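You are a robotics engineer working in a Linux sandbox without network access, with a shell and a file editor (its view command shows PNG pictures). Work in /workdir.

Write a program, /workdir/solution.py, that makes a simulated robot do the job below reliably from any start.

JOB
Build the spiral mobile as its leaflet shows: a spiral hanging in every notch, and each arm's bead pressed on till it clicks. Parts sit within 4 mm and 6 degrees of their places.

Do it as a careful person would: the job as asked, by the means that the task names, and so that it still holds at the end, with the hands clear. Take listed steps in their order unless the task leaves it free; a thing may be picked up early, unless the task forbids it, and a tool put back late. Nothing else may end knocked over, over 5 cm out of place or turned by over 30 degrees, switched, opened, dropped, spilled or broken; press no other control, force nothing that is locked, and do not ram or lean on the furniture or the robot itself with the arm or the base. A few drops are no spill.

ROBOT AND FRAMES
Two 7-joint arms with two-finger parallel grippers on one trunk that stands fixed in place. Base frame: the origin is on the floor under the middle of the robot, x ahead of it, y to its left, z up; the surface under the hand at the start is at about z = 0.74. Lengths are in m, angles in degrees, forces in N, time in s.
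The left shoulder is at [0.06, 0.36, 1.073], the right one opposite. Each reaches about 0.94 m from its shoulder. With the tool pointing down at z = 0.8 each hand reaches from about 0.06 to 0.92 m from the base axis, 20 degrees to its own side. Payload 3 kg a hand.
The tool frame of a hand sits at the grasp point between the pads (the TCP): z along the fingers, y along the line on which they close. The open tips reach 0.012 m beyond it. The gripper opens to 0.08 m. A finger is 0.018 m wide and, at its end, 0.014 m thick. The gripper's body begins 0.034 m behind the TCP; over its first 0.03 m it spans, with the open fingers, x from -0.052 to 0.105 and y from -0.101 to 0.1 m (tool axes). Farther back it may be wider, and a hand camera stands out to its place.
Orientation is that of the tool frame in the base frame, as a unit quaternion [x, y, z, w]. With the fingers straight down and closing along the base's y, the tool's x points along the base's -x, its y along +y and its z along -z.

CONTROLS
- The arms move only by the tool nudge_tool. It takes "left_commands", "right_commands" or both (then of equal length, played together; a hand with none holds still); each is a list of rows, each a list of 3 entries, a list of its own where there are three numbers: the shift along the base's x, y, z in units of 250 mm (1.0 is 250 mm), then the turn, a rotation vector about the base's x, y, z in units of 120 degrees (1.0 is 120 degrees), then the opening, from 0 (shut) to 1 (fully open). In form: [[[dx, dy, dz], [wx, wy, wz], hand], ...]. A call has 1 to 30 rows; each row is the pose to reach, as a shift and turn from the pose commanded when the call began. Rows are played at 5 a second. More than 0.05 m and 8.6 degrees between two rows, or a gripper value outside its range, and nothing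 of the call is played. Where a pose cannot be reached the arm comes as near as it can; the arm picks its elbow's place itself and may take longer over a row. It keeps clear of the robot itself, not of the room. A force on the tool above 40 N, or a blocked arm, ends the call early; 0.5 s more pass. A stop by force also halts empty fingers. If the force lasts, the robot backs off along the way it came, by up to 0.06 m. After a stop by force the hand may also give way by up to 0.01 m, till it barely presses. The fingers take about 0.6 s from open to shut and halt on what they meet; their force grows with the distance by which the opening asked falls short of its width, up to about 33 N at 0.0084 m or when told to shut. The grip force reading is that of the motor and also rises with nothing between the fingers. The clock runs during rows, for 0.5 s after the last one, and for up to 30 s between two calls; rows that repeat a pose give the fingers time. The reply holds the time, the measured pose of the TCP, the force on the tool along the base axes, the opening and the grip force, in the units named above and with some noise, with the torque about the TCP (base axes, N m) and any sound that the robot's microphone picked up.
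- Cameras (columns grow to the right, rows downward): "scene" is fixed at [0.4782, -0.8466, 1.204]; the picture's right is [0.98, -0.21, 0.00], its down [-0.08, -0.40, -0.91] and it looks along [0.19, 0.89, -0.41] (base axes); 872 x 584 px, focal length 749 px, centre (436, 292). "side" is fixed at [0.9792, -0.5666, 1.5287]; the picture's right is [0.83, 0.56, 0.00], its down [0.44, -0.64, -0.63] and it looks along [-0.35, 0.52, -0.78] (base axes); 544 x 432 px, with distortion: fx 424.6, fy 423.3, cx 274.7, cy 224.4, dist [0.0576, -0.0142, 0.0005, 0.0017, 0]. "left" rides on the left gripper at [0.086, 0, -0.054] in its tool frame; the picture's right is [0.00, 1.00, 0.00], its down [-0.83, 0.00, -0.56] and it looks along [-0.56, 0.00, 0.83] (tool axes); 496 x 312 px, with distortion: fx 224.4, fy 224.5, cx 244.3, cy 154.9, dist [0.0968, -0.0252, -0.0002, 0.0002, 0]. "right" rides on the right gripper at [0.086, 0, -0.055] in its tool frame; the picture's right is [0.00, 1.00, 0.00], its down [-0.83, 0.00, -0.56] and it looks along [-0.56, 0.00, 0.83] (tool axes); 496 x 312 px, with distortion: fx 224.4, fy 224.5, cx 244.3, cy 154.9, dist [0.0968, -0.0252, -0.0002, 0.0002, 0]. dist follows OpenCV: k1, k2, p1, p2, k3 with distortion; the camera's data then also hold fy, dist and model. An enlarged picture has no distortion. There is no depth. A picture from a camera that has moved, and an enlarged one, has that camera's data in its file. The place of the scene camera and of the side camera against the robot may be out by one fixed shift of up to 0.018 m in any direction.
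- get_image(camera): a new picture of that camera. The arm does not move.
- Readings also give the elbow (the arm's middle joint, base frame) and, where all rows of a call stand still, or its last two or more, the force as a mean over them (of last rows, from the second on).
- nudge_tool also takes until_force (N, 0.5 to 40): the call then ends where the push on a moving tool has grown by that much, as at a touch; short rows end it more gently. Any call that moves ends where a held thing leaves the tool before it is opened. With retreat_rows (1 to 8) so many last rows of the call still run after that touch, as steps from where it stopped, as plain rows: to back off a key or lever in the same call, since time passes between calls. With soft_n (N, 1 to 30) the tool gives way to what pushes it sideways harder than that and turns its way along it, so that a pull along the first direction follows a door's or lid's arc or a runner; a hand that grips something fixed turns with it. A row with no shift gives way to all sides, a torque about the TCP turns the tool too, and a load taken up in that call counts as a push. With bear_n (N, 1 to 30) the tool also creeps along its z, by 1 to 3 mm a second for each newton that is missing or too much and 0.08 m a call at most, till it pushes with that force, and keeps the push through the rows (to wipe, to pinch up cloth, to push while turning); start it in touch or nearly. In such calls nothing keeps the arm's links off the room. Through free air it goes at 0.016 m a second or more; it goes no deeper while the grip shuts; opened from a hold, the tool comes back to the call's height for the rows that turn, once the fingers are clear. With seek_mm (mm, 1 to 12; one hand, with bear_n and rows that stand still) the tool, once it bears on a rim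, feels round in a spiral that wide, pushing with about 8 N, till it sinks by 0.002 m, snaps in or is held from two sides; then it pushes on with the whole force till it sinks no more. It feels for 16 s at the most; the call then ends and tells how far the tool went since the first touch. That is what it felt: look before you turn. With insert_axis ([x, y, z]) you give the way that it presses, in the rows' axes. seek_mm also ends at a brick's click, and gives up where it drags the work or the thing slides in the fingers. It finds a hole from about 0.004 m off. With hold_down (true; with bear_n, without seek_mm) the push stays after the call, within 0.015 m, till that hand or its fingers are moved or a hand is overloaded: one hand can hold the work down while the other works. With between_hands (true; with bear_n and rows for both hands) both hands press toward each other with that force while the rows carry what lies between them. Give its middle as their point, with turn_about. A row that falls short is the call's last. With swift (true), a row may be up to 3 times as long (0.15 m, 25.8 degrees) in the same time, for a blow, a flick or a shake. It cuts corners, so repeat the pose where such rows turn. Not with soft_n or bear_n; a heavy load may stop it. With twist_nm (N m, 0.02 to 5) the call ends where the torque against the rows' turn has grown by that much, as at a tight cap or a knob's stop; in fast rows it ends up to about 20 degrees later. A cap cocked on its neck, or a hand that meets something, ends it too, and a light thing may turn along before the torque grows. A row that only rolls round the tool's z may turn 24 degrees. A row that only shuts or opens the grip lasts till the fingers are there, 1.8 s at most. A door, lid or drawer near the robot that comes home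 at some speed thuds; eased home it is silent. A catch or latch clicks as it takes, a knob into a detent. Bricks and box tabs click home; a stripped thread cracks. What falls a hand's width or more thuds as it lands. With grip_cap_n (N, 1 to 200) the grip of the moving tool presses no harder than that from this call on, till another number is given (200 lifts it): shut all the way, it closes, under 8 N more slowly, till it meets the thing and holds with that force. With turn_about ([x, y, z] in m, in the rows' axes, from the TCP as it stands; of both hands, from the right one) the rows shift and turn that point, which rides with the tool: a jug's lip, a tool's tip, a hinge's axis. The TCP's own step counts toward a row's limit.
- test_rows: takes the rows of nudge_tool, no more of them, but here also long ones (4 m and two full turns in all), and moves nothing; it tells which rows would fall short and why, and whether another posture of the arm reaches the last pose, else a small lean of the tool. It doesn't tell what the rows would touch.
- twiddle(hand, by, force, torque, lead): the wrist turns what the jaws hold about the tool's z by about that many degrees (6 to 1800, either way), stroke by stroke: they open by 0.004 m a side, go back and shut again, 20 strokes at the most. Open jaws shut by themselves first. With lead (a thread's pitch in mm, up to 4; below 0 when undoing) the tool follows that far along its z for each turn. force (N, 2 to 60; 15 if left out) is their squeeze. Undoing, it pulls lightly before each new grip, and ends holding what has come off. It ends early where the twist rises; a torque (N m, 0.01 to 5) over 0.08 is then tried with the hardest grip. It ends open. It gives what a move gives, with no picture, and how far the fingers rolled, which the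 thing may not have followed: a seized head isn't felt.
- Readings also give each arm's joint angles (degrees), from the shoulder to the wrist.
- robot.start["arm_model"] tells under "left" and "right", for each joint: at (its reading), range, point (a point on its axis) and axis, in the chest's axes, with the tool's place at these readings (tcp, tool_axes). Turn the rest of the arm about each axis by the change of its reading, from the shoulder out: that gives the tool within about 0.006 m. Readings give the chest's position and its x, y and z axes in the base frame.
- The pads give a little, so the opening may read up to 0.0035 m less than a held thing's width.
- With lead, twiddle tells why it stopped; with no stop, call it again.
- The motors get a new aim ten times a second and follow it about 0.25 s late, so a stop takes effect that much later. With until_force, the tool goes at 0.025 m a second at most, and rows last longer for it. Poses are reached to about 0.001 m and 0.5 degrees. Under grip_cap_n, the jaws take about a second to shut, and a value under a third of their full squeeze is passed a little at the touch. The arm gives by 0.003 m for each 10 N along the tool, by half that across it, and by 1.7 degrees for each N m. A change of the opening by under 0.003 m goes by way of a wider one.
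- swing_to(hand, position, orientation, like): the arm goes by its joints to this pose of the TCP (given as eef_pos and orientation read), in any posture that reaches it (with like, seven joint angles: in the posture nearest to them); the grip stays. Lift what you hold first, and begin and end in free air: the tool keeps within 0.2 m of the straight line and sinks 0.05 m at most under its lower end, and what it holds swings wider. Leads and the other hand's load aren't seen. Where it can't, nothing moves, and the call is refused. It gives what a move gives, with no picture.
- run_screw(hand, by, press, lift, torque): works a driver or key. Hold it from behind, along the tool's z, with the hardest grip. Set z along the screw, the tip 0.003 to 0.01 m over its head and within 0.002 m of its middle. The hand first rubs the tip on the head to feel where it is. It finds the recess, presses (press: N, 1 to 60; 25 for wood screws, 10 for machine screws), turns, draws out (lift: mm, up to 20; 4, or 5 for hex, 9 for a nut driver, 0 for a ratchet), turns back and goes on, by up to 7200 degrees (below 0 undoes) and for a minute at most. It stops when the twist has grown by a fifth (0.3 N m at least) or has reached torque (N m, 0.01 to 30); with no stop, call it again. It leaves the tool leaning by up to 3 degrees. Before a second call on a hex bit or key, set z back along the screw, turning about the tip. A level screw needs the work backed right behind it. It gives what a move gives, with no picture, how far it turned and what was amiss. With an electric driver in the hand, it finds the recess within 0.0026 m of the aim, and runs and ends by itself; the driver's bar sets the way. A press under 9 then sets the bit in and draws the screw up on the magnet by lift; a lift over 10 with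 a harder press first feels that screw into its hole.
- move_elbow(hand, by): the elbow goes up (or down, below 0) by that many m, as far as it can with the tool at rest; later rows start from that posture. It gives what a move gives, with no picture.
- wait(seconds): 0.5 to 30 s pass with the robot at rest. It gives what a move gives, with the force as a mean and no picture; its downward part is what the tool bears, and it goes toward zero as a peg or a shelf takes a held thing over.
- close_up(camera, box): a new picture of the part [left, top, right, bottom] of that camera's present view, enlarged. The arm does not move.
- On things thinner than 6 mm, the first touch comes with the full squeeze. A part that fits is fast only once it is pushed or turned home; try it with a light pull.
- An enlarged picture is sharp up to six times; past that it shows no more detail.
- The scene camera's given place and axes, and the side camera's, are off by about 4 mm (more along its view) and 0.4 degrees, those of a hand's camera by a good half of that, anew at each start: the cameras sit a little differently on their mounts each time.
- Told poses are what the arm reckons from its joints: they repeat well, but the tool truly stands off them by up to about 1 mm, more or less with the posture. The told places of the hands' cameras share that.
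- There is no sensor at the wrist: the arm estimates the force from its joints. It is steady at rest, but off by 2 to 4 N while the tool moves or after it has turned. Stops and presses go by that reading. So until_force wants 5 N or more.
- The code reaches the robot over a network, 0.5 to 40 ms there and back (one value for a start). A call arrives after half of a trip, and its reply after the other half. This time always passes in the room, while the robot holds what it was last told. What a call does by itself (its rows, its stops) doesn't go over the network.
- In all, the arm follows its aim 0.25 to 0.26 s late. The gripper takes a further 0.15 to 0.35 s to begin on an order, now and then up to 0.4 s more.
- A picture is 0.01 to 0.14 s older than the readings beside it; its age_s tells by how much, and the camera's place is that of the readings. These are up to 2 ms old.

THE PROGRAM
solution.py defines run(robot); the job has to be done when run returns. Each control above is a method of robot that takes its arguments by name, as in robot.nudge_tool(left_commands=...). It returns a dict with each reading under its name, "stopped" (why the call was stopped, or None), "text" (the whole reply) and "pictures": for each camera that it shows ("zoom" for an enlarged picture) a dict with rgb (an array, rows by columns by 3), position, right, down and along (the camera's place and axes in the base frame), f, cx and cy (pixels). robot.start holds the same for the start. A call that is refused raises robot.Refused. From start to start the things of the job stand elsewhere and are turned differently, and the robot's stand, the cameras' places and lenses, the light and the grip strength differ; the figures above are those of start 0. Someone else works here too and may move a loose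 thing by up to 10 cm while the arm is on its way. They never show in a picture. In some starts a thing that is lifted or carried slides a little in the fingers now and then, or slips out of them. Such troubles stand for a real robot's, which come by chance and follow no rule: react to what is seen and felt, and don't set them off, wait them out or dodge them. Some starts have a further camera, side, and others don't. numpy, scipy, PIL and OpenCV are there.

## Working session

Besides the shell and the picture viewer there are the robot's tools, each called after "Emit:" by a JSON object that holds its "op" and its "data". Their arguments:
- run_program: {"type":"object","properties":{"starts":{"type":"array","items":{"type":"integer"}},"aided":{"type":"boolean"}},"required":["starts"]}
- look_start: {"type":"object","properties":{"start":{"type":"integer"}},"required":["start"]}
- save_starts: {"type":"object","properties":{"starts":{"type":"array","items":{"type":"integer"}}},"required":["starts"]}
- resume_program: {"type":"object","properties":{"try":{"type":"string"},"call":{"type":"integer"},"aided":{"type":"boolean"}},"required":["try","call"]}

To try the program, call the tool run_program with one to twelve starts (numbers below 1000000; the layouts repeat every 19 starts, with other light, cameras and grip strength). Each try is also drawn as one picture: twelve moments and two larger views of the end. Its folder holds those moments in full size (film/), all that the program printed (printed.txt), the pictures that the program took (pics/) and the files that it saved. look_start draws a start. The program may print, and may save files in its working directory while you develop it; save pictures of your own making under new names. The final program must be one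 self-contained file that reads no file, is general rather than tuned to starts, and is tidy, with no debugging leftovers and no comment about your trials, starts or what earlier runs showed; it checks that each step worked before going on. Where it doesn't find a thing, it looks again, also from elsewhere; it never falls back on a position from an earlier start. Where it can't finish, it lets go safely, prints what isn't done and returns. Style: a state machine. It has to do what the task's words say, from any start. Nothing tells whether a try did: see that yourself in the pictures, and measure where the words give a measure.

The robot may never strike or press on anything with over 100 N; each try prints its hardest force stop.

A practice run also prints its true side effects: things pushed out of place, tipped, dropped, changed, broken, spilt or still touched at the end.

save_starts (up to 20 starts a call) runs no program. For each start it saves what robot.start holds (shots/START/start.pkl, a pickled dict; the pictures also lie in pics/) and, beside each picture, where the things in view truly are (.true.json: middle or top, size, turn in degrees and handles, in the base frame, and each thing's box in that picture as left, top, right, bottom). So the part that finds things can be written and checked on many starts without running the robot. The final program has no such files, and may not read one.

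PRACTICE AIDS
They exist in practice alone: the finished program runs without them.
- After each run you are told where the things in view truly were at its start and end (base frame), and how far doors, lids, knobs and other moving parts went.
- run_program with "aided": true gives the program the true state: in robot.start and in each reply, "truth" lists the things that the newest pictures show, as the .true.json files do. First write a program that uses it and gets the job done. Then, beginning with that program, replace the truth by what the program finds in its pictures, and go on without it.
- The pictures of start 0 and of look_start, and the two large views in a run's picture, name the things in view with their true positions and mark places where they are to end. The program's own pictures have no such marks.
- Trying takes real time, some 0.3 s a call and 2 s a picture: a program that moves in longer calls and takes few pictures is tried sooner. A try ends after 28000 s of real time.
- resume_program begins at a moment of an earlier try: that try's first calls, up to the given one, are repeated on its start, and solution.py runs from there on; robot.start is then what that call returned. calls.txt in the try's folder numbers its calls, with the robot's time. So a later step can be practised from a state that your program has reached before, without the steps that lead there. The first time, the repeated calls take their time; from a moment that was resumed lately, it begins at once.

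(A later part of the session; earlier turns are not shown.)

```bash
cd /workdir && cat src/h_work.py
```

```text
# ---------------------------------------------------------------- skills that the steps share

# Where a hand looks over the table from: x, y to its own side, z, and the tool's lean.
REST = (0.46, 0.47, 1.10, 0, -10)
OUTLOOKS = [(0.50, 0.33, 1.10, 0, -10), (0.68, 0.30, 1.06, 0, -5), (0.66, 0.04, 1.07, 0, 0), (0.50, 0.04, 1.09, 0, -10),
            (0.48, 0.20, 1.04, 0, -25), (0.74, 0.22, 1.04, 0, -12), (0.62, 0.46, 1.04, 0, -15), (0.72, 0.42, 1.03, 0, 0),
            (0.66, 0.14, 1.08, -70, -5), (0.56, -0.06, 1.08, 0, -15), (0.44, 0.42, 1.06, 0, -25)]
# How far (m, degrees) a part may be off where it was seen: lying, in its own axes; held, in the tool's axes.
LYING_PLAY = {"post": ((0, 0.002, 0.002), (1.5, 0, 0)), "hub": ((0.002, 0.002, 0), (0, 0, 3)),
              "arm": ((0.002, 0.0015, 0), (0, 0, 1)), "spiral": ((0.002, 0.002, 0.0005), (6, 3, 0)),
              "bead": ((0.002, 0.002, 0), 0)}
HELD_PLAY = {"post": ((0.005, 0.0007, 0.005), (1, 4, 1)), "hub": ((0.003, 0.0007, 0.003), (1, 4, 1)),
             "arm": ((0.003, 0.0005, 0.0015), (0, 4, 1.5)), "spiral": ((0.003, 0.001, 0.002), (10, 5, 3)),
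             "bead": ((0.0004, 0.0005, 0.002), 0)}
SLID_PLAY = ((0.007, 0.0007, 0.007), (4, 10, 4)), ((0.0007, 0.0007, 0.006), 0)
SQUEEZE = {"spiral": (20,), "bead": (6, 200)}
HUB_GRIP = 0.026


def anyhow(held):
    return True


def as_held(thing, tool):
    """A lying part in the frame of the tool that takes it: a post foot first, a bead turned like the tool."""
    pose = thing.pose
    if thing.kind == "bead" and lies_well(thing):
        pose = flat(pose.p, tool.yaw)
    if thing.kind == "post" and pose.R[:, 2] @ tool.R[:, 2] > 0:
        pose = pose * Pose(R=turn(X * 180))
    pose = tool.inverse() * pose
    return thing.at(pose.shifted(-Y * pose.p[1]))


def on_table(thing):
    body = body_of([thing])
    return np.min(body[:, 2] - body[:, 3]) < TABLE + 0.004 and (thing.kind == "hub" or thing.middle[2] < TABLE + 0.02)


def sits_firmly(held):
    """Whether a held part still has its bulk between the pads."""
    body = body_of([held])
    return held.kind in ("hub", "spiral") or np.min(np.linalg.norm(body[:, :3] - Z * 0.003, axis=1)) < 0.0075


class Workshop:
    def __init__(self, robot):
        link, self.world = Link(robot), World()
        self.left, self.right = self.hands = [Hand(link, name, self.world.last_seen) for name in HANDS]
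        self.place, self.blocked, self.at_hub, self.shaken = None, [], False, False
        self.searches, self.doubts = Counter(), 0

    @property
    def mobile(self):
        return self.world.mobile

    @property
    def site(self):
        """Where the mobile stands, or is to stand."""
        return self.mobile.foot.p if self.mobile.post else self.place

    def other(self, hand):
        return self.left if hand is self.right else self.right

    def travel(self, hand, goal, posture=None):
        if hand is self.right:
            self.release_hub()
        posture = hand.chain.posture(goal) if posture is None else posture
        if posture is None:
            raise Trouble(f"the {hand.name} hand doesn't reach there")
        hand.travel(goal, posture, np.vstack([self.world.obstacles(), self.other(hand).body()]), self.world.hazard)

    def visit(self, hand, outlook):
        x, y, z, azimuth, tilt = outlook
        goal = Pose([x, y * SIDE[hand.name], z], lean(azimuth * SIDE[hand.name], tilt))
        if norm(goal.p - hand.pose.p) > 0.01:
            self.travel(hand, goal)

    def park(self, hand):
        """Takes a hand out of the other's way. One that holds something stays over the table if it can."""
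        if hand.held and self.mobile.post:
            places = corners(np.arange(0.46, 0.72, 0.04), SIDE[hand.name] * np.arange(0.1, 0.46, 0.04), (TABLE + 0.2,))
            places = places[self.world.floor.inland(places) > 0.06]
            for place in [hand.pose.p, *sorted(places, key=lambda place: norm(place - hand.pose.p))]:
                goal = Pose(place, hand.pose.R)
                q = hand.chain.solve(goal, hand.read("joint angles"))
                if q is None or np.min((hand.chain.body(q, OPEN)[:, 1] - self.site[1]) * SIDE[hand.name]) < 0.2:
                    continue
                if norm(place - hand.pose.p) < 0.001:
                    return
                if hand.clearance(q, self.world.obstacles()) > 0.02:
                    return self.travel(hand, goal, q)
        self.visit(hand, REST)
        hand.resting = hand.body()

    @contextmanager
    def leaving(self, hand, way_out, opening=None):
        """However the work in a tight place ends, the hand backs out, with its fingers open if they are empty."""
        try:
            yield
        finally:
            if opening and not hand.held:
                hand.grip(opening)
            hand.go(way_out, pace=0.012)

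    def look(self, hand, points=None, margin=0.006):
        """A view that knows what the other hand and a held part cover."""
        view = hand.look(points, margin)
        view.screens = np.vstack([self.other(hand).body(), body_of([hand.load] if hand.held else []) + [0, 0, 0, 0.001]])
        return view

    def observe(self, hand, mapping=False):
        return self.world.take_in(self.look(hand), mapping)

    def stand_for(self, hand, eye, point):
        """A pose and posture of the hand with its camera at the eye and the point well in its picture, or None."""
        bearing, obstacles = azimuth_of(point - hand.chain.shoulder), self.world.obstacles()
        leans = [lean(bearing + aside, tilt, ahead) for aside in (0, 30, -30, 60, -60, 90, -90)
                 for tilt, ahead in ((-8, False), (-22, False), (4, True), (18, True), (34, True), (50, True))]
        for R in [R for R in leans if R @ hand.camera.R @ unit([0, -0.14, 1]) @ unit(point - eye) > 0.955][:5]:
            goal = Pose(eye - R @ hand.camera.p, R)
            q = hand.chain.posture(goal) if hand_gap(goal, OPEN, obstacles) > 0.02 else None
            if q is not None and hand.clearance(q, obstacles) > 0.02:
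                return goal, q
        return None

    def vantages(self, hand, point, screens):
        """Up to three stands from which the hand sees a point from different sides, the first as nearly above as can be."""
        rays = [Z] + [unit(Z + heading(azimuth) * slope) for slope in (0.3, 0.65, 1.0) for azimuth in range(0, 360, 45)]
        stands, taken = [], []
        while rays and len(stands) < 3:
            ray = min(rays, key=lambda ray: sum(ray @ old for old in taken) + (ray[2] < 0.8) if taken else -ray[2])
            eyes = [point + ray * far for far in (0.25, 0.36) if self.world.in_sight(point, point + ray * far, screens)]
            stand = next(filter(None, (self.stand_for(hand, eye, point) for eye in eyes)), None)
            rays = [other for other in rays if other @ ray < (0.95 if stand else 0.999)]
            if stand:
                stands.append(stand)
                taken.append(ray)
        return stands

    def leads(self, hand, part):
        """The places at which the hand's camera now shows something like the part, and where none is known."""
        view = self.look(hand)
        standing = self.world.standing()
        view.screens = np.vstack([view.screens, standing[standing[:, 2] > TABLE + FOOT_H + 0.015]])
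        return [self.world.resting_point(middle, view.pose.p)
                for score, middle, _ in find_rods([view], part, self.world.unexplained) if score > 0.4]

    def examine(self, part, point):
        """Looks at a place from several sides, and takes in the parts of this sort that lie there. Gives further leads."""
        reach, body = RODS[part.kind][0] + 0.045, body_of(self.mobile.parts()) + [0, 0, 0, 0.003]
        screens = body[body[:, 2] > point[2] + 0.005]
        views, leads = [], []
        for hand in sorted(self.hands, key=lambda hand: norm(point - hand.chain.shoulder)):
            for stand in [] if hand.held or len(views) > 1 else self.vantages(hand, point, screens):
                self.park(self.other(hand))
                hand.grip(OPEN)
                self.travel(hand, *stand)
                leads = leads or self.leads(hand, part)
                views.append(self.look(hand, point, reach))
                views[-1].screens = np.vstack([views[-1].screens, screens])
        if len(views) > 1:
            for thing in find_fallen(views, part, lambda points: np.linalg.norm((points - point)[:, :2], axis=1) < reach):
                if thing.kind == "bead" and 40 < askew("bead", thing.pose.R[2]) < 55:
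                    # So slight a tip is hard to tell, and every third time the bead is tried as it lies.
                    self.doubts += 1
                    thing = thing if self.doubts % 3 else thing.at(Pose(thing.pose.p))
                self.world.forget(thing)
                self.world.things.append(thing)
        return leads

    def missing(self, name):
        known = self.world.things + self.mobile.parts() + [hand.held for hand in self.hands if hand.held]
        return sum(thing.name == name for thing in known) < PARTS[name]

    def search(self, name):
        """Looks for a missing part where it was last, and then wherever an outlook shows something like it.

        Places where other things stood from the start come last.
        """
        *colour, kind = name.split()
        part, outlooks, tried = Thing(kind, Pose(), *colour), list(product(OUTLOOKS, self.hands)), []
        last = self.world.last_seen.get(name)
        leads = [] if last is None else self.examine(
            part, self.world.resting_point(np.r_[last[:2], TABLE + RODS[kind][2]], last + Z))
        while self.missing(name) and (leads or outlooks) and len(tried) < 10:
            leads = [lead for lead in leads if all(norm(lead - old) > 0.03 for old in tried)]
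            due = [lead for lead in leads if self.world.floor.room(lead)[0] > 0 or len(outlooks) < len(OUTLOOKS)]
            if due:
                tried.append(due[0])
                leads += self.examine(part, due[0])
            elif outlooks:
                outlook, hand = outlooks.pop(0)
                if not hand.held:
                    self.park(self.other(hand))
                    hand.grip(OPEN)
                    self.visit(hand, outlook)
                    leads += self.leads(hand, part)
        self.searches[name] = self.searches[name] + 1 if self.missing(name) and not self.world.named(name) else 0

    def find(self, name):
        """The loose parts of that name. If none is known it is looked for, also with the mobile turned aside."""
        for aside in (0, 45) if self.mobile.arms else (0,):
            if not self.world.named(name) and self.searches[name] < 3:
                if aside:
                    self.turn_to(self.mobile.hub.yaw + aside)
                self.search(name)
        if not self.world.named(name):
            raise Trouble(f"no {name} is to be seen")
        return self.world.named(name)

    def grasp_for(self, hand, thing, for_use, accept=anyhow, mobile=None):
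        obstacles = np.vstack([self.world.obstacles(thing, mobile), self.other(hand).resting + [0, 0, 0, FREE]])

        def fresh(tool):
            return all(norm(tool.p - old.p) > 0.004 or norm(turn_of(tool.R @ old.R.T)) > 4 for old in self.blocked)
        return best_grasp(hand.chain, thing, for_use, obstacles, lambda tool: fresh(tool) and accept(as_held(thing, tool)))

    def close_in(self, hand, thing, for_use, accept):
        """Hovers over a part, following it if it has been moved. Gives the part as measured there, and its grasp."""
        for _ in range(4):
            grasp = self.grasp_for(hand, thing, for_use, accept)
            if grasp is None:
                raise Trouble(f"the {thing.name} can't be taken as it lies")
            self.travel(hand, backed(grasp.tool, HOVER), grasp.posture)
            seen = [other for other in self.observe(hand) if other.name == thing.name and thing.merit < SURE]
            nearest = min(seen, key=lambda other: norm(other.middle - thing.middle), default=None)
            moved = nearest is None or norm(nearest.middle - thing.middle) > 0.015
            guess = thing if moved else nearest
            pose, support = guess.fitted(*LYING_PLAY[thing.kind], [self.look(hand, extent(guess))])
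            self.world.forget(guess)
            if support > (0.3 if thing.merit >= SURE else 0.45 if not moved else 0.8 if nearest else 0.6):
                thing = guess.at(pose if lies_well(guess) == lies_well(guess.at(pose)) else guess.pose)
                self.world.things.append(thing)
                tool, _ = min(grasps(thing, for_use), key=lambda way: norm(way[0].p - grasp.tool.p) * 1000
                              + norm(turn_of(way[0].R @ grasp.tool.R.T)))
                final = check_grasp(hand.chain, tool, (grasp.opening,), self.world.obstacles(thing), 0.0005, hand.read("joint angles"))
                if final and norm(turn_of(tool.R @ grasp.tool.R.T)) < 15:
                    return thing, final
            elif moved and nearest:
                thing = min(self.world.named(thing.name), key=lambda other: norm(other.middle - nearest.middle))
            else:
                break
        raise Trouble(f"the {thing.name} isn't where it was seen")

    def take(self, hand, thing, for_use, accept=anyhow):
        self.park(self.other(hand))
        hand.grip(OPEN)
        thing, grasp = self.close_in(hand, thing, for_use, accept)
        hand.grip(grasp.opening)
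        hand.go(backed(grasp.tool, 0.06))
        with self.leaving(hand, backed(grasp.tool, 0.05), grasp.opening):
            self.world.forget(thing)
            if hand.go(grasp.tool, touch=10):
                if hand.pose.p[2] > grasp.tool.p[2] + (0.003 if for_use else 0.007):
                    self.blocked = self.blocked[-8:] + [grasp.tool]
                    raise Trouble(f"the fingers met something above the {thing.name}")
                hand.step(Z * 0.001)
            held = as_held(thing, hand.pose)
            for force in SQUEEZE.get(thing.kind, (200,)):
                hand.grip(0, force)
            least, most = GRIPPED[thing.kind]
            if not least < hand.read("opening") < most:
                self.blocked = self.blocked[-8:] + [grasp.tool]
                raise Trouble(f"the fingers missed the {thing.name}")
            hand.held, hand.taken_from = held, thing.at(hand.pose * held.pose)

    def inspect(self, hand):
        """Measures how the held part sits in the fingers; one that has slid too far is put back, to be taken anew."""
        load = hand.load
        view = hand.look(extent(load), 0.012)
        pose, support = load.fitted(*HELD_PLAY[load.kind], [view], hand.pose)
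        if support < 0.7:
            slid, slid_support = load.fitted(*SLID_PLAY[load.kind == "bead"], [view], hand.pose)
            if slid_support > support + 0.1:
                pose, support = slid, slid_support
        if support > 0.45:
< truncated lines 278-279 >
...irmly(hand.held):
            self.put_back(hand)
            raise Trouble(f"the {load.name} didn't sit right in the fingers")

    def user_of(self, thing):
        return self.left if thing.kind in ("spiral", "bead") else self.right

    def usable(self, thing, accept=anyhow):
        """Whether the hand that builds a part in will be able to take it where it lies, when its turn comes."""
        hand = self.user_of(thing)
        if norm((thing.middle - hand.chain.shoulder)[:2]) > 0.8:
            return False
        thing = thing if lies_well(thing) else thing.at(flat(thing.pose.p, thing.pose.yaw))
        grasp = self.grasp_for(hand, thing, True, accept, self.mobile.when_due(thing.kind, self.site, 0))
        return bool(grasp) and grasp.gap > 0.006

    def movable(self, thing, accept=anyhow):
        """Whether the mobile will let any hand at a part, when its turn comes."""
        for yaw, hand in product((0, 45), self.hands):
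            obstacles = self.world.standing(self.mobile.when_due(thing.kind, self.site, yaw))
            grasp = best_grasp(hand.chain, thing, False, obstacles)
            if grasp and grasp.gap > 0.006:
                return True
        return False

    def way_to_lay(self, hand, held, lying, suits, accept=anyhow, first=()):
        """The nearest free spot to where a part lay that suits and where the hand can lay it, with the hand's grasp."""
        others = np.vstack([self.world.obstacles(lying), self.other(hand).resting + [0, 0, 0, FREE]])
        if not lies_well(lying):
            lying = lying.at(Pose(lying.pose.p, righting(lying, lying.pose.R @ held.pose.R.T)[0] @ lying.pose.R))
        tried = []
        for spot in [*first, *self.world.spots(lying, self.site)]:
            if any(norm(spot.pose.p - old.pose.p) + norm(spot.middle - old.middle) < 0.05 + len(tried) / 2000 for old in tried):
                continue
            tried.append(spot)
            for spin in (0, 45, -45, 90, -90, 135, -135, 180) if held.kind in ("bead", "hub") else (0,):
                spun = spot.at(Pose(spot.pose.p, turn(Z * spin) @ spot.pose.R))
                tool = spun.pose * held.pose.inverse()
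                tool.p[2] = max(tool.p[2], lowest(tool.R))
                grasp = check_grasp(hand.chain, tool, (GRIPPED[held.kind][1] + 0.014,), others,
                                    0.002 if spot in first else 0.006)
                if grasp:
                    if suits(spun, accept):
                        return spun, grasp
                    break
        return None

    def lay_down(self, hand, way):
        """Lays the held part down. It counts as missing till it has been looked at."""
        if way is None:
            raise Trouble(f"there is no room to lay the {hand.held.name} down")
        spot, grasp = way
        self.park(self.other(hand))
        self.travel(hand, backed(grasp.tool, HOVER), grasp.posture)
        with self.leaving(hand, backed(grasp.tool, HOVER)):
            if hand.go(grasp.tool, touch=7) and hand.pose.p[2] > grasp.tool.p[2] + 0.016:
                raise Trouble(f"something lies where the {spot.name} was to go")
            hand.grip(grasp.opening)

    def put_back(self, hand):
        lying = hand.taken_from
        self.lay_down(hand, self.way_to_lay(hand, hand.held, lying, self.movable, first=[lying] if lying.merit < SURE else []))

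    def best_take(self, hands, things, for_use, accept, yaws):
        """The hand and the part with most room, at the first of the hub's yaws (None: as it is) that leaves enough."""
        best, best_gap = None, -1
        for yaw, hand, thing in product(yaws, hands, things):
            yaw = None if yaw is None or abs(wrap(yaw - self.mobile.hub.yaw)) < 8 else yaw
            grasp = self.grasp_for(hand, thing, for_use, accept, None if yaw is None else self.mobile.turned(yaw))
            if grasp and grasp.gap > best_gap + 0.002:
                best, best_gap = (hand, thing, yaw, grasp), grasp.gap
            if best_gap > 0.005:
                break
        return best

    def yaws_aside(self):
        asides = () if not self.mobile.arms else (45, -22, 22) if len(self.mobile.arms) == 4 else (45, -45, 90, -90, 180)
        return [None] + [self.mobile.hub.yaw + aside for aside in asides]

    def relay(self, thing, accept=anyhow):
        """Lays a part to where it can be built in from, or else merely out of the way. Tells whether there was a way."""
        hands = sorted(self.hands, key=lambda hand: norm(thing.middle - hand.chain.shoulder))
        for suits, hand in product((self.usable, self.movable), hands):
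            way = not hand.held and self.best_take([hand], [thing], False, anyhow, self.yaws_aside())
            if way and (suits == self.usable or thing.merit >= SURE or not self.mobile.post):
                _, _, yaw, grasp = way
                held = as_held(thing, grasp.tool)
                if self.way_to_lay(hand, held, thing.at(grasp.tool * held.pose), suits, accept):
                    if yaw is not None:
                        self.turn_to(yaw)
                    self.take(hand, thing, False)
                    way = self.way_to_lay(hand, hand.held, hand.taken_from, suits, accept)
                    if way is None:
                        self.put_back(hand)
                    else:
                        self.lay_down(hand, way)
                        if thing.merit < SURE:
                            self.world.things.append(way[0])
                    return True
        return False

    def stroke(self, thing, points, shift, azimuths, follows):
        """Sets shut fingertips on one of these points of a part and draws them along; the part follows by that share.

        Tells whether a hand could.
        """
        hands = sorted((hand for hand in self.hands if not hand.held), key=lambda hand: norm(thing.middle - hand.chain.shoulder))
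        for yaw in self.yaws_aside():
            obstacles = self.world.obstacles(thing, None if yaw is None else self.mobile.turned(yaw))
            for hand, tilt, point, azimuth, ahead in product(hands, (0, 20), points, azimuths, (True, False)):
                R = lean(azimuth, tilt, ahead)
                tool = Pose(point + Z * (lowest(R) - TABLE), R)
                start = check_grasp(hand.chain, tool, (0,), obstacles, 0.004)
                if start and all(check_grasp(hand.chain, tool.shifted(shift * share), (0,), obstacles, 0.004, start.posture)
                                 for share in (1, 0.5)):
                    if yaw is not None:
                        self.turn_to(yaw)
                    self.park(self.other(hand))
                    self.travel(hand, backed(tool, HOVER), start.posture)
                    self.world.forget(thing)
                    self.world.last_seen[thing.name] = thing.middle + shift * follows
                    hand.stroke(tool, shift)
                    return True
        return False

    def roll(self, thing):
        """Rolls a spiral toward where its ring lies level and it has more room. Tells whether there was a way."""
        if thing.kind != "spiral" or not on_table(thing):
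            return False
        angles = [angle for angle in np.array([-180, 0, 180]) - roll_of(thing) if 12 < abs(angle) < 195]
        shifts = [heading(thing.pose.yaw - 90) * np.radians(angle) * COIL_R for angle in angles]
        for shift in sorted(shifts, key=lambda shift: norm(shift) / 10 - min(self.world.room(thing, shift), 0.02)):
            if self.world.can_slide(thing, shift):
                shift = unit(shift) * (min(norm(shift), 0.022) + 0.002)
                points = thing.pose(np.outer((0.08, 0.06, 0.105), -X)) + Z * COIL_R - shift / 2
                if self.stroke(thing, points, 2 * shift, thing.pose.yaw + np.array([0, 180]), 0.5):
                    return True
        return False

    def drag(self, thing):
        """Draws a part over the table, a round one lengthwise, to where it has more room. Tells whether there was a way."""
        if thing.kind == "bead" or not on_table(thing):
            return False
        body, axis = body_of([thing]), thing.pose.R[:, 2 if thing.kind == "post" else 0]
        ways = [axis, -axis] if thing.kind in ("arm", "spiral") else [heading(azimuth) for azimuth in range(0, 360, 30)]
        middle = np.r_[thing.pose(-X * 0.08)[:2] if thing.kind == "spiral" else thing.middle[:2], np.max(body[:, 2] + body[:, 3])]

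        def ease(shift):
            from_post, *reaches = distance.cdist([(middle + shift)[:2]], [self.mobile.foot.p[:2]] + [
                hand.chain.shoulder[:2] for hand in self.hands])[0]
            return min(self.world.room(thing, shift), 0.05) + min(from_post, 0.2) - norm(shift) / 10 - 2 * max(min(reaches), 0.7)

        shifts = [unit(way * [1, 1, 0]) * far for way in ways for far in (0.04, 0.07, 0.1)]
        shifts = [shift for shift in shifts if ease(shift) > ease(0 * shift) + 0.008 and self.world.can_slide(thing, shift)]
        for shift in sorted(shifts, key=ease, reverse=True)[:6]:
            points = middle + np.outer((0,) if thing.kind == "hub" else (0.03, 0, -0.03), axis * [1, 1, 0] * np.sign(axis @ shift))
            if self.stroke(thing, points, shift, range(0, 360, 30), 1.0):
                return True
        return False

    def free(self, thing, accept):
        """Makes a part easier to take: rolls it, lays or drags it elsewhere, or takes away what lies against it."""
        body = body_of([thing])
        neighbours = [other for other in self.world.things if other is not thing and gap_between(body_of([other]), body) < 0.02]
        return (not lies_well(thing) and self.roll(thing) or self.relay(thing, accept) or self.drag(thing) or self.roll(thing)
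                or any(self.relay(other) for other in neighbours))

    def fetch(self, hand, name, yaws=(), accept=anyhow):
        """Has the hand hold a part of that name, with the hub at the first of these yaws that leaves room to take it."""
        if hand.held and hand.held.name != name:
            self.put_back(hand)
        if hand.held:
            return
        things = sorted(self.find(name), key=lambda thing: norm(thing.middle - self.mobile.foot.p) + (thing.merit < 0.4))
        fallen = [thing for thing in things if thing.merit >= SURE and not lies_well(thing)]
        if not any(self.free(thing, accept) for thing in sorted(fallen, key=lambda thing: -thing.middle[2])):
            way = self.best_take([hand], things, True, accept, [*yaws[:1], None, *yaws[1:]])
            if way:
                _, thing, yaw, _ = way
                if yaw is not None:
                    self.turn_to(yaw)
                return self.take(hand, thing, True, accept)
            if not any(self.free(thing, accept) for thing in things if thing not in fallen):
                raise Trouble(f"the {name} can't be got at")
        raise Detour

    def fit_hub(self, views, shift, angle):
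        mobile = self.mobile
        empty = [k for k in range(4) if k not in mobile.arms]
        hidden = body_of([part for part in mobile.parts() if part.kind in ("arm", "spiral", "bead")])
        hub, support = fit_pose(lambda eye: hub_outline(eye, empty), mobile.hub, shift, angle, views, hidden)
        return hub if support > 0.4 else None

    def view_hub(self, hand):
        """Measures the hub from where the hand is, and looks for it if it has been moved."""
        mobile = self.mobile
        for _ in range(2):
            hub = self.fit_hub([self.look(hand, mobile.hub(SIGNS * HUB / 2), 0.016)], (0.005, 0.005, 0.0004), (2, 2, 4))
            if hub:
                if norm((hub.p - mobile.foot.p)[:2]) > 0.012:
                    mobile.foot = flat([*hub.p[:2], mobile.foot.p[2]])
                return mobile.settle(hub)
            for hub in find_hubs(Classes(self.look(hand)), mobile.seat_of_hub().p[2]):
                if norm(hub.pose.p - mobile.hub.p) < 0.15:
                    mobile.foot = flat([*hub.pose.p[:2], mobile.foot.p[2]])
                    mobile.settle(flat(hub.pose.p, mobile.hub.yaw + wrap(hub.pose.yaw - mobile.hub.yaw, 90)))
        raise Trouble("the hub isn't where it was seen")

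    def grip_hub(self, spin=0.0, quarters=range(4)):
        """The right hand grips the hub from above, so that it can then turn by spin, and stands the post upright."""
        hand, mobile = self.right, self.mobile
        self.park(self.left)
        hand.grip(OPEN)

        def grip_pose(quarter, further=0.0):
            return Pose(mobile.hub(Z * HUB_GRIP), lean(mobile.hub.yaw + 90 * quarter + further))

        ways = []
        for quarter in quarters:
            path = [grip_pose(quarter, further) for further in np.linspace(0, spin * 1.1, 4)]
            q = hand.chain.posture(path[0].shifted(Z * 0.08), *path)
            if q is not None:
                ways.append((abs(q[6] - spin / 2 + 45), quarter, q))
        if not ways:
            raise Trouble("the hub is out of reach")
        _, quarter, q = min(ways, key=lambda way: way[0])
        self.travel(hand, grip_pose(quarter).shifted(Z * 0.08), q)
        self.view_hub(hand)
        hand.grip(0.07)
        hand.go(grip_pose(quarter).shifted(Z * 0.025))
        self.at_hub = True
        touched = hand.go(grip_pose(quarter), touch=8)
        if not touched:
            hand.grip(0)
        if touched or not GRIPPED["hub"][0] < hand.read("opening") < GRIPPED["hub"][1]:
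            self.release_hub()
            raise Trouble("the fingers missed the hub")
        if norm((mobile.foot.p - hand.pose.p)[:2]) > 0.001:
            hand.step((mobile.foot.p - hand.pose.p) * [1, 1, 0], pace=0.002)
        mobile.settle(mobile.turned(mobile.hub.yaw).hub)
        self.shaken = False

    def release_hub(self):
        if self.at_hub:
            self.right.grip(0.068)
            self.right.step(Z * 0.08, pace=0.012)
            self.at_hub = False
            self.right.grip(OPEN)

    def turn_to(self, yaw, tolerance=8.0):
        """Turns the whole mobile till the hub has this yaw, leaving the play of the post in its middle.

        After a trouble, which may have moved the mobile, the hub is measured and set upright in any case.
        """
        hand, mobile = self.right, self.mobile
        for _ in range(4):
            wanted = wrap(yaw - mobile.hub.yaw)
            if abs(wanted) < tolerance and not self.shaken:
                return
            self.grip_hub(wanted if abs(wanted) < 110 else wanted / 2)
            start, spin = hand.pose.yaw, wrap(yaw - mobile.hub.yaw) if abs(wanted) < 110 else wanted / 2
            try:
                hand.step(np.zeros(3), Z * (spin + 6 * np.sign(spin)))
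                hand.step(np.zeros(3), Z * wrap(start + spin - hand.pose.yaw))
            finally:
                mobile.settle(mobile.turned(mobile.hub.yaw + wrap(hand.pose.yaw - start)).hub)
                self.release_hub()
            self.view_hub(hand)
        raise Trouble("the mobile doesn't turn")
```

```bash
cd /workdir && cat src/i_steps.py | head -330
```

```text
# ---------------------------------------------------------------- the leaflet's steps

class State(Enum):
    SURVEY = "finding the parts"
    SEARCH = "finding a part again"
    CLEAR = "making room for the mobile"
    POST = "the post in the foot"
    HUB = "the hub on the post"
    ARMS = "the arms in the hub"
    INNER = "the inner spirals"
    OUTER = "the outer spirals"
    BEADS = "the beads"
    CHECK = "checking the arms"
    FINISH = "standing the mobile upright"
    DONE = "done"


# The arms in the order in which they come round in each step, so that the purple one ends in front.
ROUNDS = {State.ARMS: (0, 3, 2, 1), State.INNER: (0, 3, 2, 1), State.OUTER: (1, 0, 3, 2), State.BEADS: (2, 1, 0, 3)}
MISSES = np.array([[0, 0], [0, 1], [0, -1], [1, 0], [-1, 0], [0, 2], [0, -2]])


def station_yaws(k):
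    """The hub's yaw with arm k pointing at the robot, and after it others that leave more room at the sides."""
    return [180 - 90 * k + aside for aside in (0, -45, 45, -25, 25, -65, 65)]


def coloured(classes, colour, points):
    """The share of these points that has the colour, in the view that shows least of it."""
    return min(seen.share(seen.colour[colour], points) for seen in classes)


class Builder(Workshop):
    def __init__(self, robot):
        super().__init__(robot)
        self.upright, self.misses, self.sought = False, Counter(), set()
        self.clicked, self.unchecked, self.mended = set(), set(), set()

    def open_work(self):
        """For each state, what is left of it."""
        mobile = self.mobile
        if self.place is None:
            return {State.SURVEY: [None]}
        done = {State.ARMS: mobile.arms, State.BEADS: mobile.beads,
                State.INNER: {k for k, notch in mobile.spirals if notch == "inner"},
                State.OUTER: {k for k, notch in mobile.spirals if notch == "outer"}}
        busy = any(hand.held for hand in self.hands)
        work = {State.SEARCH: [name for name in PARTS if self.missing(name) and name not in self.sought and not busy],
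                State.CLEAR: [] if mobile.post or self.right.held else self.in_the_way(),
                State.POST: [None] * (mobile.post is None), State.HUB: [None] * (mobile.hub is None),
                **{state: [k for k in order if k not in done[state]] for state, order in ROUNDS.items()},
                State.CHECK: sorted(self.unchecked & mobile.beads), State.FINISH: [None] * (not self.upright)}
        return {state: left for state, left in work.items() if left}

    def in_the_way(self):
        return [thing for thing in self.world.things if thing.kind != "post"
                and (in_the_way(thing, self.mobile.foot.p, self.place) or not self.movable(thing))]

    def survey(self, _):
        world, uncalibrated = self.world, list(self.hands)
        for hand in self.hands:
            self.visit(hand, OUTLOOKS[0])
            hand.white = hand.white * table_colour(hand.look()) / 128
        for outlooks in (OUTLOOKS[:4], OUTLOOKS[4:7], OUTLOOKS[7:]):
            for hand in self.hands:
                self.park(self.other(hand))
                for outlook in outlooks:
                    self.visit(hand, outlook)
                    if hand in uncalibrated and hand.calibrate():
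                        uncalibrated.remove(hand)
                    self.observe(hand, mapping=True)
            if world.foot() and world.leaflet and all(len(world.named(name)) >= count for name, count in PARTS.items()):
                break
        self.park(self.right)
        if world.foot() is None:
            raise Trouble("the foot is not to be seen")
        self.plan()

    def plan(self):
        world = self.world
        world.mobile = Mobile(world.foot())
        world.floor.finish(world.things, world.mobile.foot, world.leaflet)
        self.place = choose_place(self.right.chain, world.floor, world.things, world.mobile.foot, world.leaflet)

    def recover(self, name):
        """A part that isn't found now is looked for again when its turn comes."""
        self.search(name)
        if self.missing(name):
            self.sought.add(name)

    def clear(self, thing):
        if not self.free(thing, anyhow):
            raise Trouble(f"the {thing.name} can't be moved")

    def look_down_on(self, point, far):
        """Brings the right hand's camera over a point, as straight above it as the arm can."""
        hand = self.right
        self.park(self.left)
        bearing = azimuth_of(point - hand.chain.shoulder)
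        for aside, tilt in product((0, -20, 20), (34, 22, 10)):
            R = lean(bearing + aside, tilt, True)
            goal = Pose(point - R @ hand.camera(Z * far), R)
            q = hand.chain.posture(goal)
            if q is not None and hand.clearance(q, self.world.obstacles()) > 0.02:
                return self.travel(hand, goal, q)
        raise Trouble("the right hand can't look down there")

    def view_socket(self):
        hand, mobile = self.right, self.mobile
        hand.grip(OPEN)
        for _ in range(3):
            self.look_down_on(mobile.foot.p, 0.19)
            view = self.look(hand, mobile.foot.p, 0.025)
            foot, support = fit_pose(socket_outline, mobile.foot, (0.002, 0.002, 0), (0, 0, 6), [view])
            if support > 0.8:
                mobile.foot = foot
                return
            for foot in find_feet(Classes(self.look(hand))):
                mobile.foot = foot.pose
        raise Trouble("the foot isn't where it was seen")

    def view_post(self):
        """Finds the standing post, and with it the foot."""
        hand, mobile = self.right, self.mobile
        hand.grip(OPEN)
        for aside in ((-0.08, 0, 0), (0, -0.08, 0), (0, 0.08, 0)):
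            self.look_down_on(mobile.foot.p + aside, 0.36)
            near = [post for post in find_standing_posts(Classes(self.look(hand))) if norm(post.pose.p - mobile.post.p) < 0.15]
            if near:
                return mobile.stand(max(near, key=lambda post: post.merit).pose)
        mobile.post = None
        raise Trouble("the post doesn't stand in the foot")

    def drawn(self, tool, spin, share=1.0):
        """Where a tool that grips the post is once the foot has gone that share of the way to its place, turning by spin."""
        foot = self.mobile.foot.p
        return flat(foot + (self.place - foot) * share, spin * share) * tool.shifted(-foot)

    def way_in(self, post):
        """The best way round to seat the held post and then draw the foot to its place by a low grip."""
        chain, mobile, world, ways = self.right.chain, self.mobile, self.world, []
        obstacles = np.vstack([body_of([thing for thing in world.things + [world.leaflet] if thing and thing.kind != "post"]), TRUNK])
        for quarter in range(4):
            seat = mobile.seat_of_post() * flat((0, 0, 0), 90 * quarter)
            tool = seat * post.pose.inverse()
            if hand_gap(tool, 0.045, obstacles) < 0.008 or chain.posture(tool.shifted(Z * 0.06), tool) is None:
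                continue
            for spin in (0, 30, -30, 60, -60):
                paths = ([tool] + [self.drawn(Pose([*tool.p[:2], height], tool.R), spin, share) for share in np.linspace(0, 1, 6)]
                         for height in TABLE + np.arange(0.08, 0.13, 0.005))
                paths = (path + [path[-1].shifted(-path[-1].R[:, 2] * 0.06)] for path in paths)
                path = next((path for path in paths if all(hand_gap(pose, 0.045, obstacles) > 0.008 for pose in path)), None)
                q = path and chain.posture(tool.shifted(Z * 0.06), *path)
                if q is not None and links_gap(chain.links(q)[1], obstacles) > 0.05:
                    height = path[1].p[2]
                    ways.append((min(chain.margin(q), 25) - 1000 * max(height, TABLE + 0.095) - abs(spin) / 4, seat, q, height, spin))
                    break
        return max(ways, key=lambda way: way[0])[1:] if ways else None

    def lower_home(self, hand, tool, depth, slack):
        """Lowers the held part by its joint's depth to this pose of the tool, feeling for the way in if it must."""
        hand.go(tool.shifted(Z * (depth + 0.004 + slack)))
        hand.step(-Z * (depth + 0.008 + 2 * slack), pace=0.003, touch=8)
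        if hand.pose.p[2] > tool.p[2] + 0.003:
            hand.seek(-Z, 12, 4)
        if abs(hand.pose.p[2] - tool.p[2]) > slack:
            raise Trouble(f"the {hand.held.name} doesn't go home")

    def set_post(self, _):
        hand, mobile = self.right, self.mobile
        if not hand.held:
            self.view_socket()
        self.fetch(hand, "post", accept=self.way_in)
        way = self.way_in(hand.held)
        if way is None:
            raise Trouble("the hand can't bring the post to the socket")
        seat, q, height, spin = way
        self.travel(hand, (seat * hand.held.pose.inverse()).shifted(Z * 0.06), q)
        self.inspect(hand)
        try:
            with suppress(Slip):
                self.lower_home(hand, seat * hand.held.pose.inverse(), SOCKET_DEPTH, 0.01)
        except Trouble:
            hand.step(Z * 0.05, pace=0.01)
            raise
        hand.grip(0.035)
        mobile.post = mobile.seat_of_post()
        try:
            self.draw_foot(hand, height, spin)
        finally:
            hand.grip(0.045)
            hand.step(-hand.pose.R[:, 2] * 0.06, pace=0.012)

    def draw_foot(self, hand, height, spin):
        """Grips the seated post low down, so that the foot doesn't tip, and draws it to the mobile's place."""
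        way = self.place - self.mobile.foot.p
        if norm(way) > 0.005:
            hand.go(Pose([*hand.pose.p[:2], height], hand.pose.R), touch=8)
            hand.grip(0)
            start = hand.pose
            try:
                hand.step(self.drawn(start, spin).p - start.p + unit(way) * 0.005, Z * spin, pace=0.005)
                hand.step(-unit(way) * 0.005, pace=0.002)
            finally:
                post = hand.pose * start.inverse() * self.mobile.post
                self.mobile.stand(flat([*post.p[:2], self.mobile.post.p[2]], post.yaw))

    def set_hub(self, _):
        hand, mobile = self.right, self.mobile
        if not hand.held:
            self.view_post()
        self.fetch(hand, "hub")
        ways = []
        for quarter in range(4):
            tool = mobile.seat_of_hub() * flat((0, 0, 0), 90 * quarter) * hand.held.pose.inverse()
            q = hand.chain.posture(tool.shifted(Z * 0.06), tool.shifted(Z * 0.05 - heading(tool.yaw) * 0.05), tool)
            if q is not None:
                ways.append((abs(q[6]), tool, q))
        if not ways:
            raise Trouble("the hand can't bring the hub to the post")
        _, tool, q = min(ways, key=lambda way: way[0])
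        self.travel(hand, tool.shifted(Z * 0.06), q)
        views = []
        for side in (1, -1):
            hand.go(tool.shifted(Z * 0.05 - heading(tool.yaw) * 0.045 + heading(tool.yaw + 90) * side * 0.03))
            views.append(self.look(hand, mobile.post(SIGNS * POST / 2), 0.015))
        post, support = fit_pose(standing_post_outline, mobile.post, (0.004, 0.004, 0.0006), (2, 2, 5), views, None, mobile.foot)
        if support < 0.5:
            raise Trouble("the post isn't where it was seen")
        mobile.stand(post)
        hand.go(tool.shifted(Z * 0.05))
        self.inspect(hand)
        seat = flat(mobile.seat_of_hub().p, hand.load.pose.yaw + wrap(post.yaw - hand.load.pose.yaw, 90))
        tool = seat * hand.held.pose.inverse()
        with suppress(Slip), self.leaving(hand, tool.shifted(Z * 0.08)):
            self.lower_home(hand, tool, HUB_DEPTH, 0.004)
            hand.grip(0.072)
        mobile.hub = flat(seat.p, wrap(seat.yaw + 90, 90) - 90 - 90 * ROUNDS[State.ARMS][0])
        try:
            self.view_hub(hand)
        except Trouble:
            mobile.hub = None
            raise

    def watch_hub(self):
        """Brings the left hand's camera to where it sees the hub from the front, and gives the hub's pose from there."""
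        hand, hub = self.left, self.mobile.hub
        R = lean(azimuth_of(hub.p - hand.chain.shoulder), 20)
        goal = Pose(hub.p - R @ hand.camera(Z * 0.36), R)
        if norm(goal.p - hand.pose.p) > 0.04:
            self.travel(hand, goal)
        seen = self.fit_hub([self.look(hand, hub(SIGNS * HUB / 2), 0.02)], (0.006, 0.006, 0.0003), (2, 2, 2))
        if seen is None:
            raise Trouble("the hub can't be watched")
        return seen

    def fit_arm(self, k):
        hand, mobile = self.right, self.mobile
        self.fetch(hand, "arm", [facing - 90 * k for facing in (-90, -120, -60, -150, 180)])
        tool = mobile.seat_of_arm(k) * hand.held.pose.inverse()
        inward = heading(mobile.arm(k).yaw)
        above = tool.shifted(Z * 0.07 - inward * 0.02)
        q = hand.chain.posture(above, tool.shifted(-inward * 0.03), tool.shifted(inward * 0.01))
        self.travel(hand, above, q)
        views = []
        for side in (1, -1):
            hand.go(above.shifted(np.cross(Z, inward) * side * 0.045))
            views.append(self.look(hand, mobile.hub(SIGNS * HUB / 2), 0.012))
        hub = self.fit_hub(views, (0.004, 0.004, 0.001), (2, 2, 3))
        if hub is None:
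            raise Trouble("the hub isn't where it was seen")
        mobile.settle(hub)
        hand.go(above)
        self.inspect(hand)
        with suppress(Slip):
            self.insert_arm(k)
        hand.grip(0.024)
        mobile.arms.add(k)
        mobile.settle(hub)
        hand.step(Z * 0.07, pace=0.012)
        self.seat_arm(k)

    def insert_arm(self, k):
        """The post gives way too easily for a miss to be felt, so the left hand's camera watches the hub."""
        hand = self.right
        seat = self.mobile.seat_of_arm(k) * self.correction("arm")
        home, inward = seat * hand.held.pose.inverse(), seat.R[:, 0]

        def at(depth):
            return home.shifted(inward * (depth - BORE_DEPTH))

        def pushed():
            return (self.watch_hub().p - unpushed.p) @ inward

        hand.go(at(-0.009).shifted(Z * 0.01))
        hand.go(at(-0.004))
        unpushed = self.watch_hub()
        try:
            hand.go(at(0.006), pace=0.002, touch=10)
            if pushed() > 0.003:
                hand.wiggle(inward, 0.0018)
            if pushed() > 0.004 or hand.go(at(BORE_DEPTH + 0.001), pace=0.002, touch=10) or pushed() > 0.009:
                self.misses["arm"] += 1
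                raise Trouble("the arm doesn't go into the hub")
        except Trouble:
            hand.go(at(-0.025), pace=0.003)
            raise

    def correction(self, kind):
        """The shift across its way in with which a part is tried; one that has worked is kept."""
        return Pose(np.r_[0, MISSES[self.misses[kind] % len(MISSES)] * 0.001])

    def seat_arm(self, k):
        """Looks whether arm k is right in; if not, pushes it home by its pin, with the side of a finger."""
        hand, mobile = self.right, self.mobile
        stands = [hand.pose.shifted(heading(mobile.arm(k).yaw + 90) * aside) for aside in (0.04, -0.04)]
        for _ in range(5):
            stand = stands[0]
            hand.go(stand)
            self.view_hub(hand)
            try:
                arm = self.view_arm(hand, k, [stand])[0]
            except Trouble:
                stands.pop(0)
                if stands:
                    continue
                mobile.arms.remove(k)
                raise
            inward = heading(arm.yaw)
            short = (mobile.arm(k).p - arm.p) @ inward
```

```bash
cd /workdir && cat src/i_steps.py | tail -n +331; ls runs/038_start76/*.png runs/038_start76/film | head -30
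```

```text
            if short < 0.002:
                return
            touching = Pose(arm.p - stand.R @ [-0.009, hand.aim / 2 + 0.007, 0.002], stand.R)
            above = touching.shifted(Z * 0.05 - inward * 0.008)
            hand.go(above)
            with self.leaving(hand, above):
                hand.go(touching.shifted(-inward * 0.008))
                hand.go(touching.shifted(inward * (short + 0.002)), pace=0.002, touch=8)
                hand.go(touching.shifted(-inward * 0.005), pace=0.003)

    def view_arm(self, hand, k, stands):
        """Measures arm k from these poses of the hand. Gives its pose, and the views."""
        mobile, views = self.mobile, []
        for stand in stands:
            hand.go(stand)
            views.append(self.look(hand, mobile.arm(k)(corners((0, 0.093), (0,), (0, -0.018))), 0.014))
        parts = [part for part in mobile.parts() if part.kind in ("spiral", "bead")]
        outline = lambda eye: arm_outline(eye, ARM_LEN - BORE_DEPTH - 0.003)
        guess = mobile.arm(k)
        arm, support = fit_pose(outline, guess, (0.005, 0.004, 0.002), (0, 3, 4), views, body_of(parts), guess * Pose(X * 0.1))
        if support < 0.45:
            raise Trouble("an arm isn't where it should be")
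        return arm, views

    def stands(self, k):
        """The left hand's pose before the tip of arm k, and those to the left and right that it looks from."""
        arm = self.mobile.arm(k)
        R, inward = lean(arm.yaw, 90, True), heading(arm.yaw)
        return [Pose(arm.p - inward * back + np.cross(Z, inward) * side - Z * 0.01, R)
                for back, side in ((0.065, 0), (0.045, 0.06), (0.045, -0.06))]

    def come_to_arm(self, k):
        """Brings the left hand, level, before arm k; measures the arm, and what the hand holds."""
        hand = self.left
        front, *sides = self.stands(k)
        self.travel(hand, front, hand.chain.posture(front, *sides, front.shifted(front.R[:, 2] * 0.14 - Z * 0.045)))
        arm = self.view_arm(hand, k, sides)[0]
        if hand.held:
            hand.go(front)
            self.inspect(hand)
        return arm

    def find_ring(self, arm, views, notch, colour):
        """The spiral that was hung toward this notch, wherever on the arm it has ended; None if there is none."""
        classes, best, best_merit = [Classes(view) for view in views], None, 1.15
        for aside in (0, -1, 1, -2, 2, -3, -4, -5, -6, -7):
            along = NOTCH[notch] + 0.008 * aside
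            if along > 0 and best_merit < 1.35:
                guess = hanging(arm, along)
                ring, support = fit_pose(ring_outline, guess, (0.001, 0.001, 0.005), (10, 4, 2), views,
                                         carried(arm, BODIES["arm"]), guess * Pose(X * RING_R))
                coil = ring(corners(-COIL_FROM - np.arange(0.002, 0.012, 0.002), np.linspace(-0.006, 0.006, 5), (0,)))
                merit = support + coloured(classes, colour, coil) - 0.2 * (aside != 0)
                if merit > best_merit:
                    best, best_merit = Thing("spiral", ring, colour), merit
        return best

    def thread(self, arm, notch, first):
        """Leads the held spiral's ring along the arm from the first place on, and leaves it in the notch."""
        hand = self.left
        level, upright = Pose(R=lean(arm.yaw, 90, True)), Pose(R=hanging(arm, 0).R @ hand.held.pose.R.T)
        R, ring = level.toward(upright, min(1, 20 / (norm(turn_of(upright.R @ level.R.T)) + 1e-6))).R, hand.held

        def ring_at(along, drop=0.0):
            return Pose(arm(X * along) - Z * drop - R @ ring.pose.p, R)

        with suppress(Slip), self.leaving(hand, ring_at(-0.05, 0.004), 0.046):
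            for along in first:
                hand.go(ring_at(along), pace=0.015)
            if hand.go(ring_at(NOTCH[notch]), pace=0.008, touch=8):
                raise Trouble(f"the ring of the {ring.name} caught on the arm")
            hand.go(ring_at(NOTCH[notch], 0.008), pace=0.002)
            hand.grip(0.046)

    def true_up(self, k, notch, measured=None):
        """Sees that the spiral hangs straight in its notch; if it doesn't, takes it once more and sets it there."""
        hand, colour = self.left, COLOURS[k] if notch == "outer" else "orange"
        front, *sides = self.stands(k)
        for tries_left in (2, 1, 0):
            arm, views = measured or self.view_arm(hand, k, sides)
            spiral, measured = self.find_ring(arm, views, notch, colour), None
            hand.go(front)
            if spiral is None:
                self.mobile.spirals.discard((k, notch))
                raise Trouble(f"the {colour} spiral doesn't hang on its arm")
            along = arm.inverse()(spiral.pose(X * RING_R))[0]
            twist = wrap(azimuth_of(spiral.pose.R[:, 2]) - arm.yaw, 180)
            if abs(along - NOTCH[notch]) < 0.002 and abs(twist) < 6 or not tries_left:
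                return
            tool = Pose(spiral.pose(-X * 0.045), turn(Z * np.clip(twist, -12, 12) / 2) @ front.R)
            hand.grip(0.046)
            hand.go(tool.shifted(-front.R[:, 2] * (along + 0.05)))
            hand.go(tool, pace=0.01)
            hand.grip(0, SQUEEZE["spiral"][0])
            hand.held = spiral.at(hand.pose.inverse() * spiral.pose)
            self.thread(arm, notch, [along])

    def hang(self, k, notch, name):
        self.fetch(self.left, name, station_yaws(k))
        self.turn_to(station_yaws(k)[0])
        self.park(self.right)
        self.thread(self.come_to_arm(k), notch, (-0.035, -0.012))
        self.mobile.spirals.add((k, notch))
        self.true_up(k, notch)

    def hang_inner(self, k):
        self.hang(k, "inner", "orange spiral")

    def hang_outer(self, k):
        self.hang(k, "outer", f"{COLOURS[k]} spiral")

    @contextmanager
    def holding_hub(self, k):
        """Turns arm k to the front, where the right hand holds the hub against presses along it."""
        self.turn_to(station_yaws(k)[0])
        self.grip_hub(quarters=[k])
        try:
            yield
        finally:
            self.release_hub()

    def press_bead(self, k):
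        hand, mobile = self.left, self.mobile
        self.fetch(hand, f"{COLOURS[k]} bead", station_yaws(k))
        with self.holding_hub(k):
            arm = self.come_to_arm(k)
            home = bead_seat(arm.shifted(Z * 0.0005) * self.correction("bead")) * hand.held.pose.inverse()
            inward, clicks = arm.R[:, 0], hand.link.clicks
            hand.go(home.shifted(-inward * 0.03))
            hand.go(home.shifted(-inward * (PIN_LEN + 0.003)))
            with suppress(Slip), self.leaving(hand, home.shifted(-inward * 0.06), 0.04):
                if self.press_on(home, inward):
                    hand.grip(0.04)
            if not hand.held:
                mobile.beads.add(k)
                self.unchecked.add(k)
                if hand.link.clicks > clicks:
                    self.clicked.add(k)
                return self.true_arm(k)
        self.misses["bead"] += 1
        self.put_back(hand)
        raise Trouble(f"the {COLOURS[k]} bead missed its pin")

    def press_on(self, home, inward):
        """Presses the held bead against its pin till it clicks. Tells whether the pin has gone into it."""
        hand = self.left
        clicks, bead = hand.link.clicks, hand.held
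        for overtravel in (0.009, 0.009, 0.012, 0.015):
            hand.press(home.p + inward * overtravel)
            if hand.link.clicks > clicks:
                break
            seen, support = hand.load.fitted(*SLID_PLAY[1], [hand.look(extent(hand.load), 0.012)], hand.pose)
            if support < 0.3 or norm(seen.p - home(bead.pose.p)) > 0.004:
                return False
            # The pin is in, but askew: a new grip lets the bead come straight.
            hand.grip(0.026)
            hand.grip(0)
            hand.held = bead
        return True

    def true_arm(self, k, crept=False):
        """With the hub held: presses the bead till it has clicked and the arm is home, and trues the outer spiral."""
        hand, mobile = self.left, self.mobile
        front, *sides = self.stands(k)
        for overtravel in (0.006, 0.009, 0.012, None):
            arm, views = self.view_arm(hand, k, sides)
            bead = fit_bead(Thing("bead", bead_seat(arm), COLOURS[k]), (0.001, 0.001, 0.004), views)[0]
            hand.go(front)
            if coloured(map(Classes, views), COLOURS[k], bead(SIGNS * 0.004)) < 0.5:
                mobile.beads.discard(k)
                self.clicked.discard(k)
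                raise Trouble(f"the {COLOURS[k]} bead isn't on its pin")
            inward, clicks = arm.R[:, 0], hand.link.clicks
            short = (bead_seat(mobile.arm(k)).p - bead.p) @ inward
            if k in self.clicked and short < 0.003 and not crept or overtravel is None:
                break
            crept = False
            touching = Pose(bead.p - inward * (BEAD_R + 0.012), front.R)
            hand.grip(0.002)
            with self.leaving(hand, touching.shifted(-inward * 0.04)):
                hand.go(touching.shifted(-inward * 0.006))
                hand.press(touching.p + inward * (max(short, 0) + overtravel))
            if hand.link.clicks > clicks:
                self.clicked.add(k)
        self.unchecked.discard(k)
        self.true_up(k, "outer", (arm, views))

    def check_arm(self, k):
        with self.holding_hub(k):
            self.come_to_arm(k)
            self.true_arm(k, True)

    def finish(self, _):
        """Stands the mobile upright, and looks from above whether an arm has crept out of the hub."""
        hand, mobile = self.right, self.mobile
        self.turn_to(station_yaws(ROUNDS[State.BEADS][-1])[0])
        self.look_down_on(mobile.hub.p, 0.22)
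        self.view_hub(hand)
        for k in set(range(4)) - self.mended:
            bead = Thing("bead", bead_seat(mobile.arm(k)), COLOURS[k])
            seen, support = fit_bead(bead, (0.0005, 0.004, 0.004), [self.look(hand, bead.pose.p, 0.025)])
            if support < 0.3 or (bead.pose.p - seen.p) @ mobile.arm(k).R[:, 0] > 0.0008:
                self.unchecked.add(k)
        self.mended |= self.unchecked
        self.upright = not self.unchecked

    def let_go(self):
        """Lays down whatever is held, and brings both hands to rest."""
        for hand in sorted(self.hands, key=lambda hand: norm(hand.pose.p - self.place) if self.place is not None else 0):
            for _ in range(3):
                try:
                    if hand.held:
                        self.put_back(hand)
                    self.park(hand)
                    break
                except Exception as trouble:
                    print(f"While letting go: {trouble}.")

    def run(self):
        steps = {State.SURVEY: self.survey, State.SEARCH: self.recover, State.CLEAR: self.clear, State.POST: self.set_post,
                 State.HUB: self.set_hub, State.ARMS: self.fit_arm, State.INNER: self.hang_inner,
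                 State.OUTER: self.hang_outer, State.BEADS: self.press_bead, State.CHECK: self.check_arm,
                 State.FINISH: self.finish}
        tries, failures = Counter(), 0
        while failures < 9:
            state, left = next(iter(self.open_work().items()), (State.DONE, None))
            stage = state, len(self.mobile.parts()) if self.mobile else 0
            tries[stage] += 1
            if state is State.DONE or tries[stage] > 25:
                break
            self.sought = set(filter(self.missing, self.sought))
            try:
                with suppress(Detour):
                    steps[state](left[0])
                failures = 0
            except Exception as trouble:
                print(f"Trouble with {state.value}: {trouble}.")
                failures, self.shaken = failures + 1, True
                if failures % 3 == 0:
                    self.let_go()
        self.let_go()
        undone = [state.value for state in self.open_work() if state is not State.SEARCH]
        undone += [f"the click of the {COLOURS[k]} bead" for k in (self.mobile.beads if self.mobile else set()) - self.clicked]
        print("Not done: " + "; ".join(undone) + "." if undone else "The mobile is built.")


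def run(robot):
    Builder(robot).run()
runs/038_start76/film.png

runs/038_start76/film:
00_0s.png
01_54s.png
02_115s.png
03_182s.png
04_281s.png
05_437s.png
06_665s.png
07_819s.png
08_1010s.png
09_1242s.png
10_1529s.png
11_1833s.png
```

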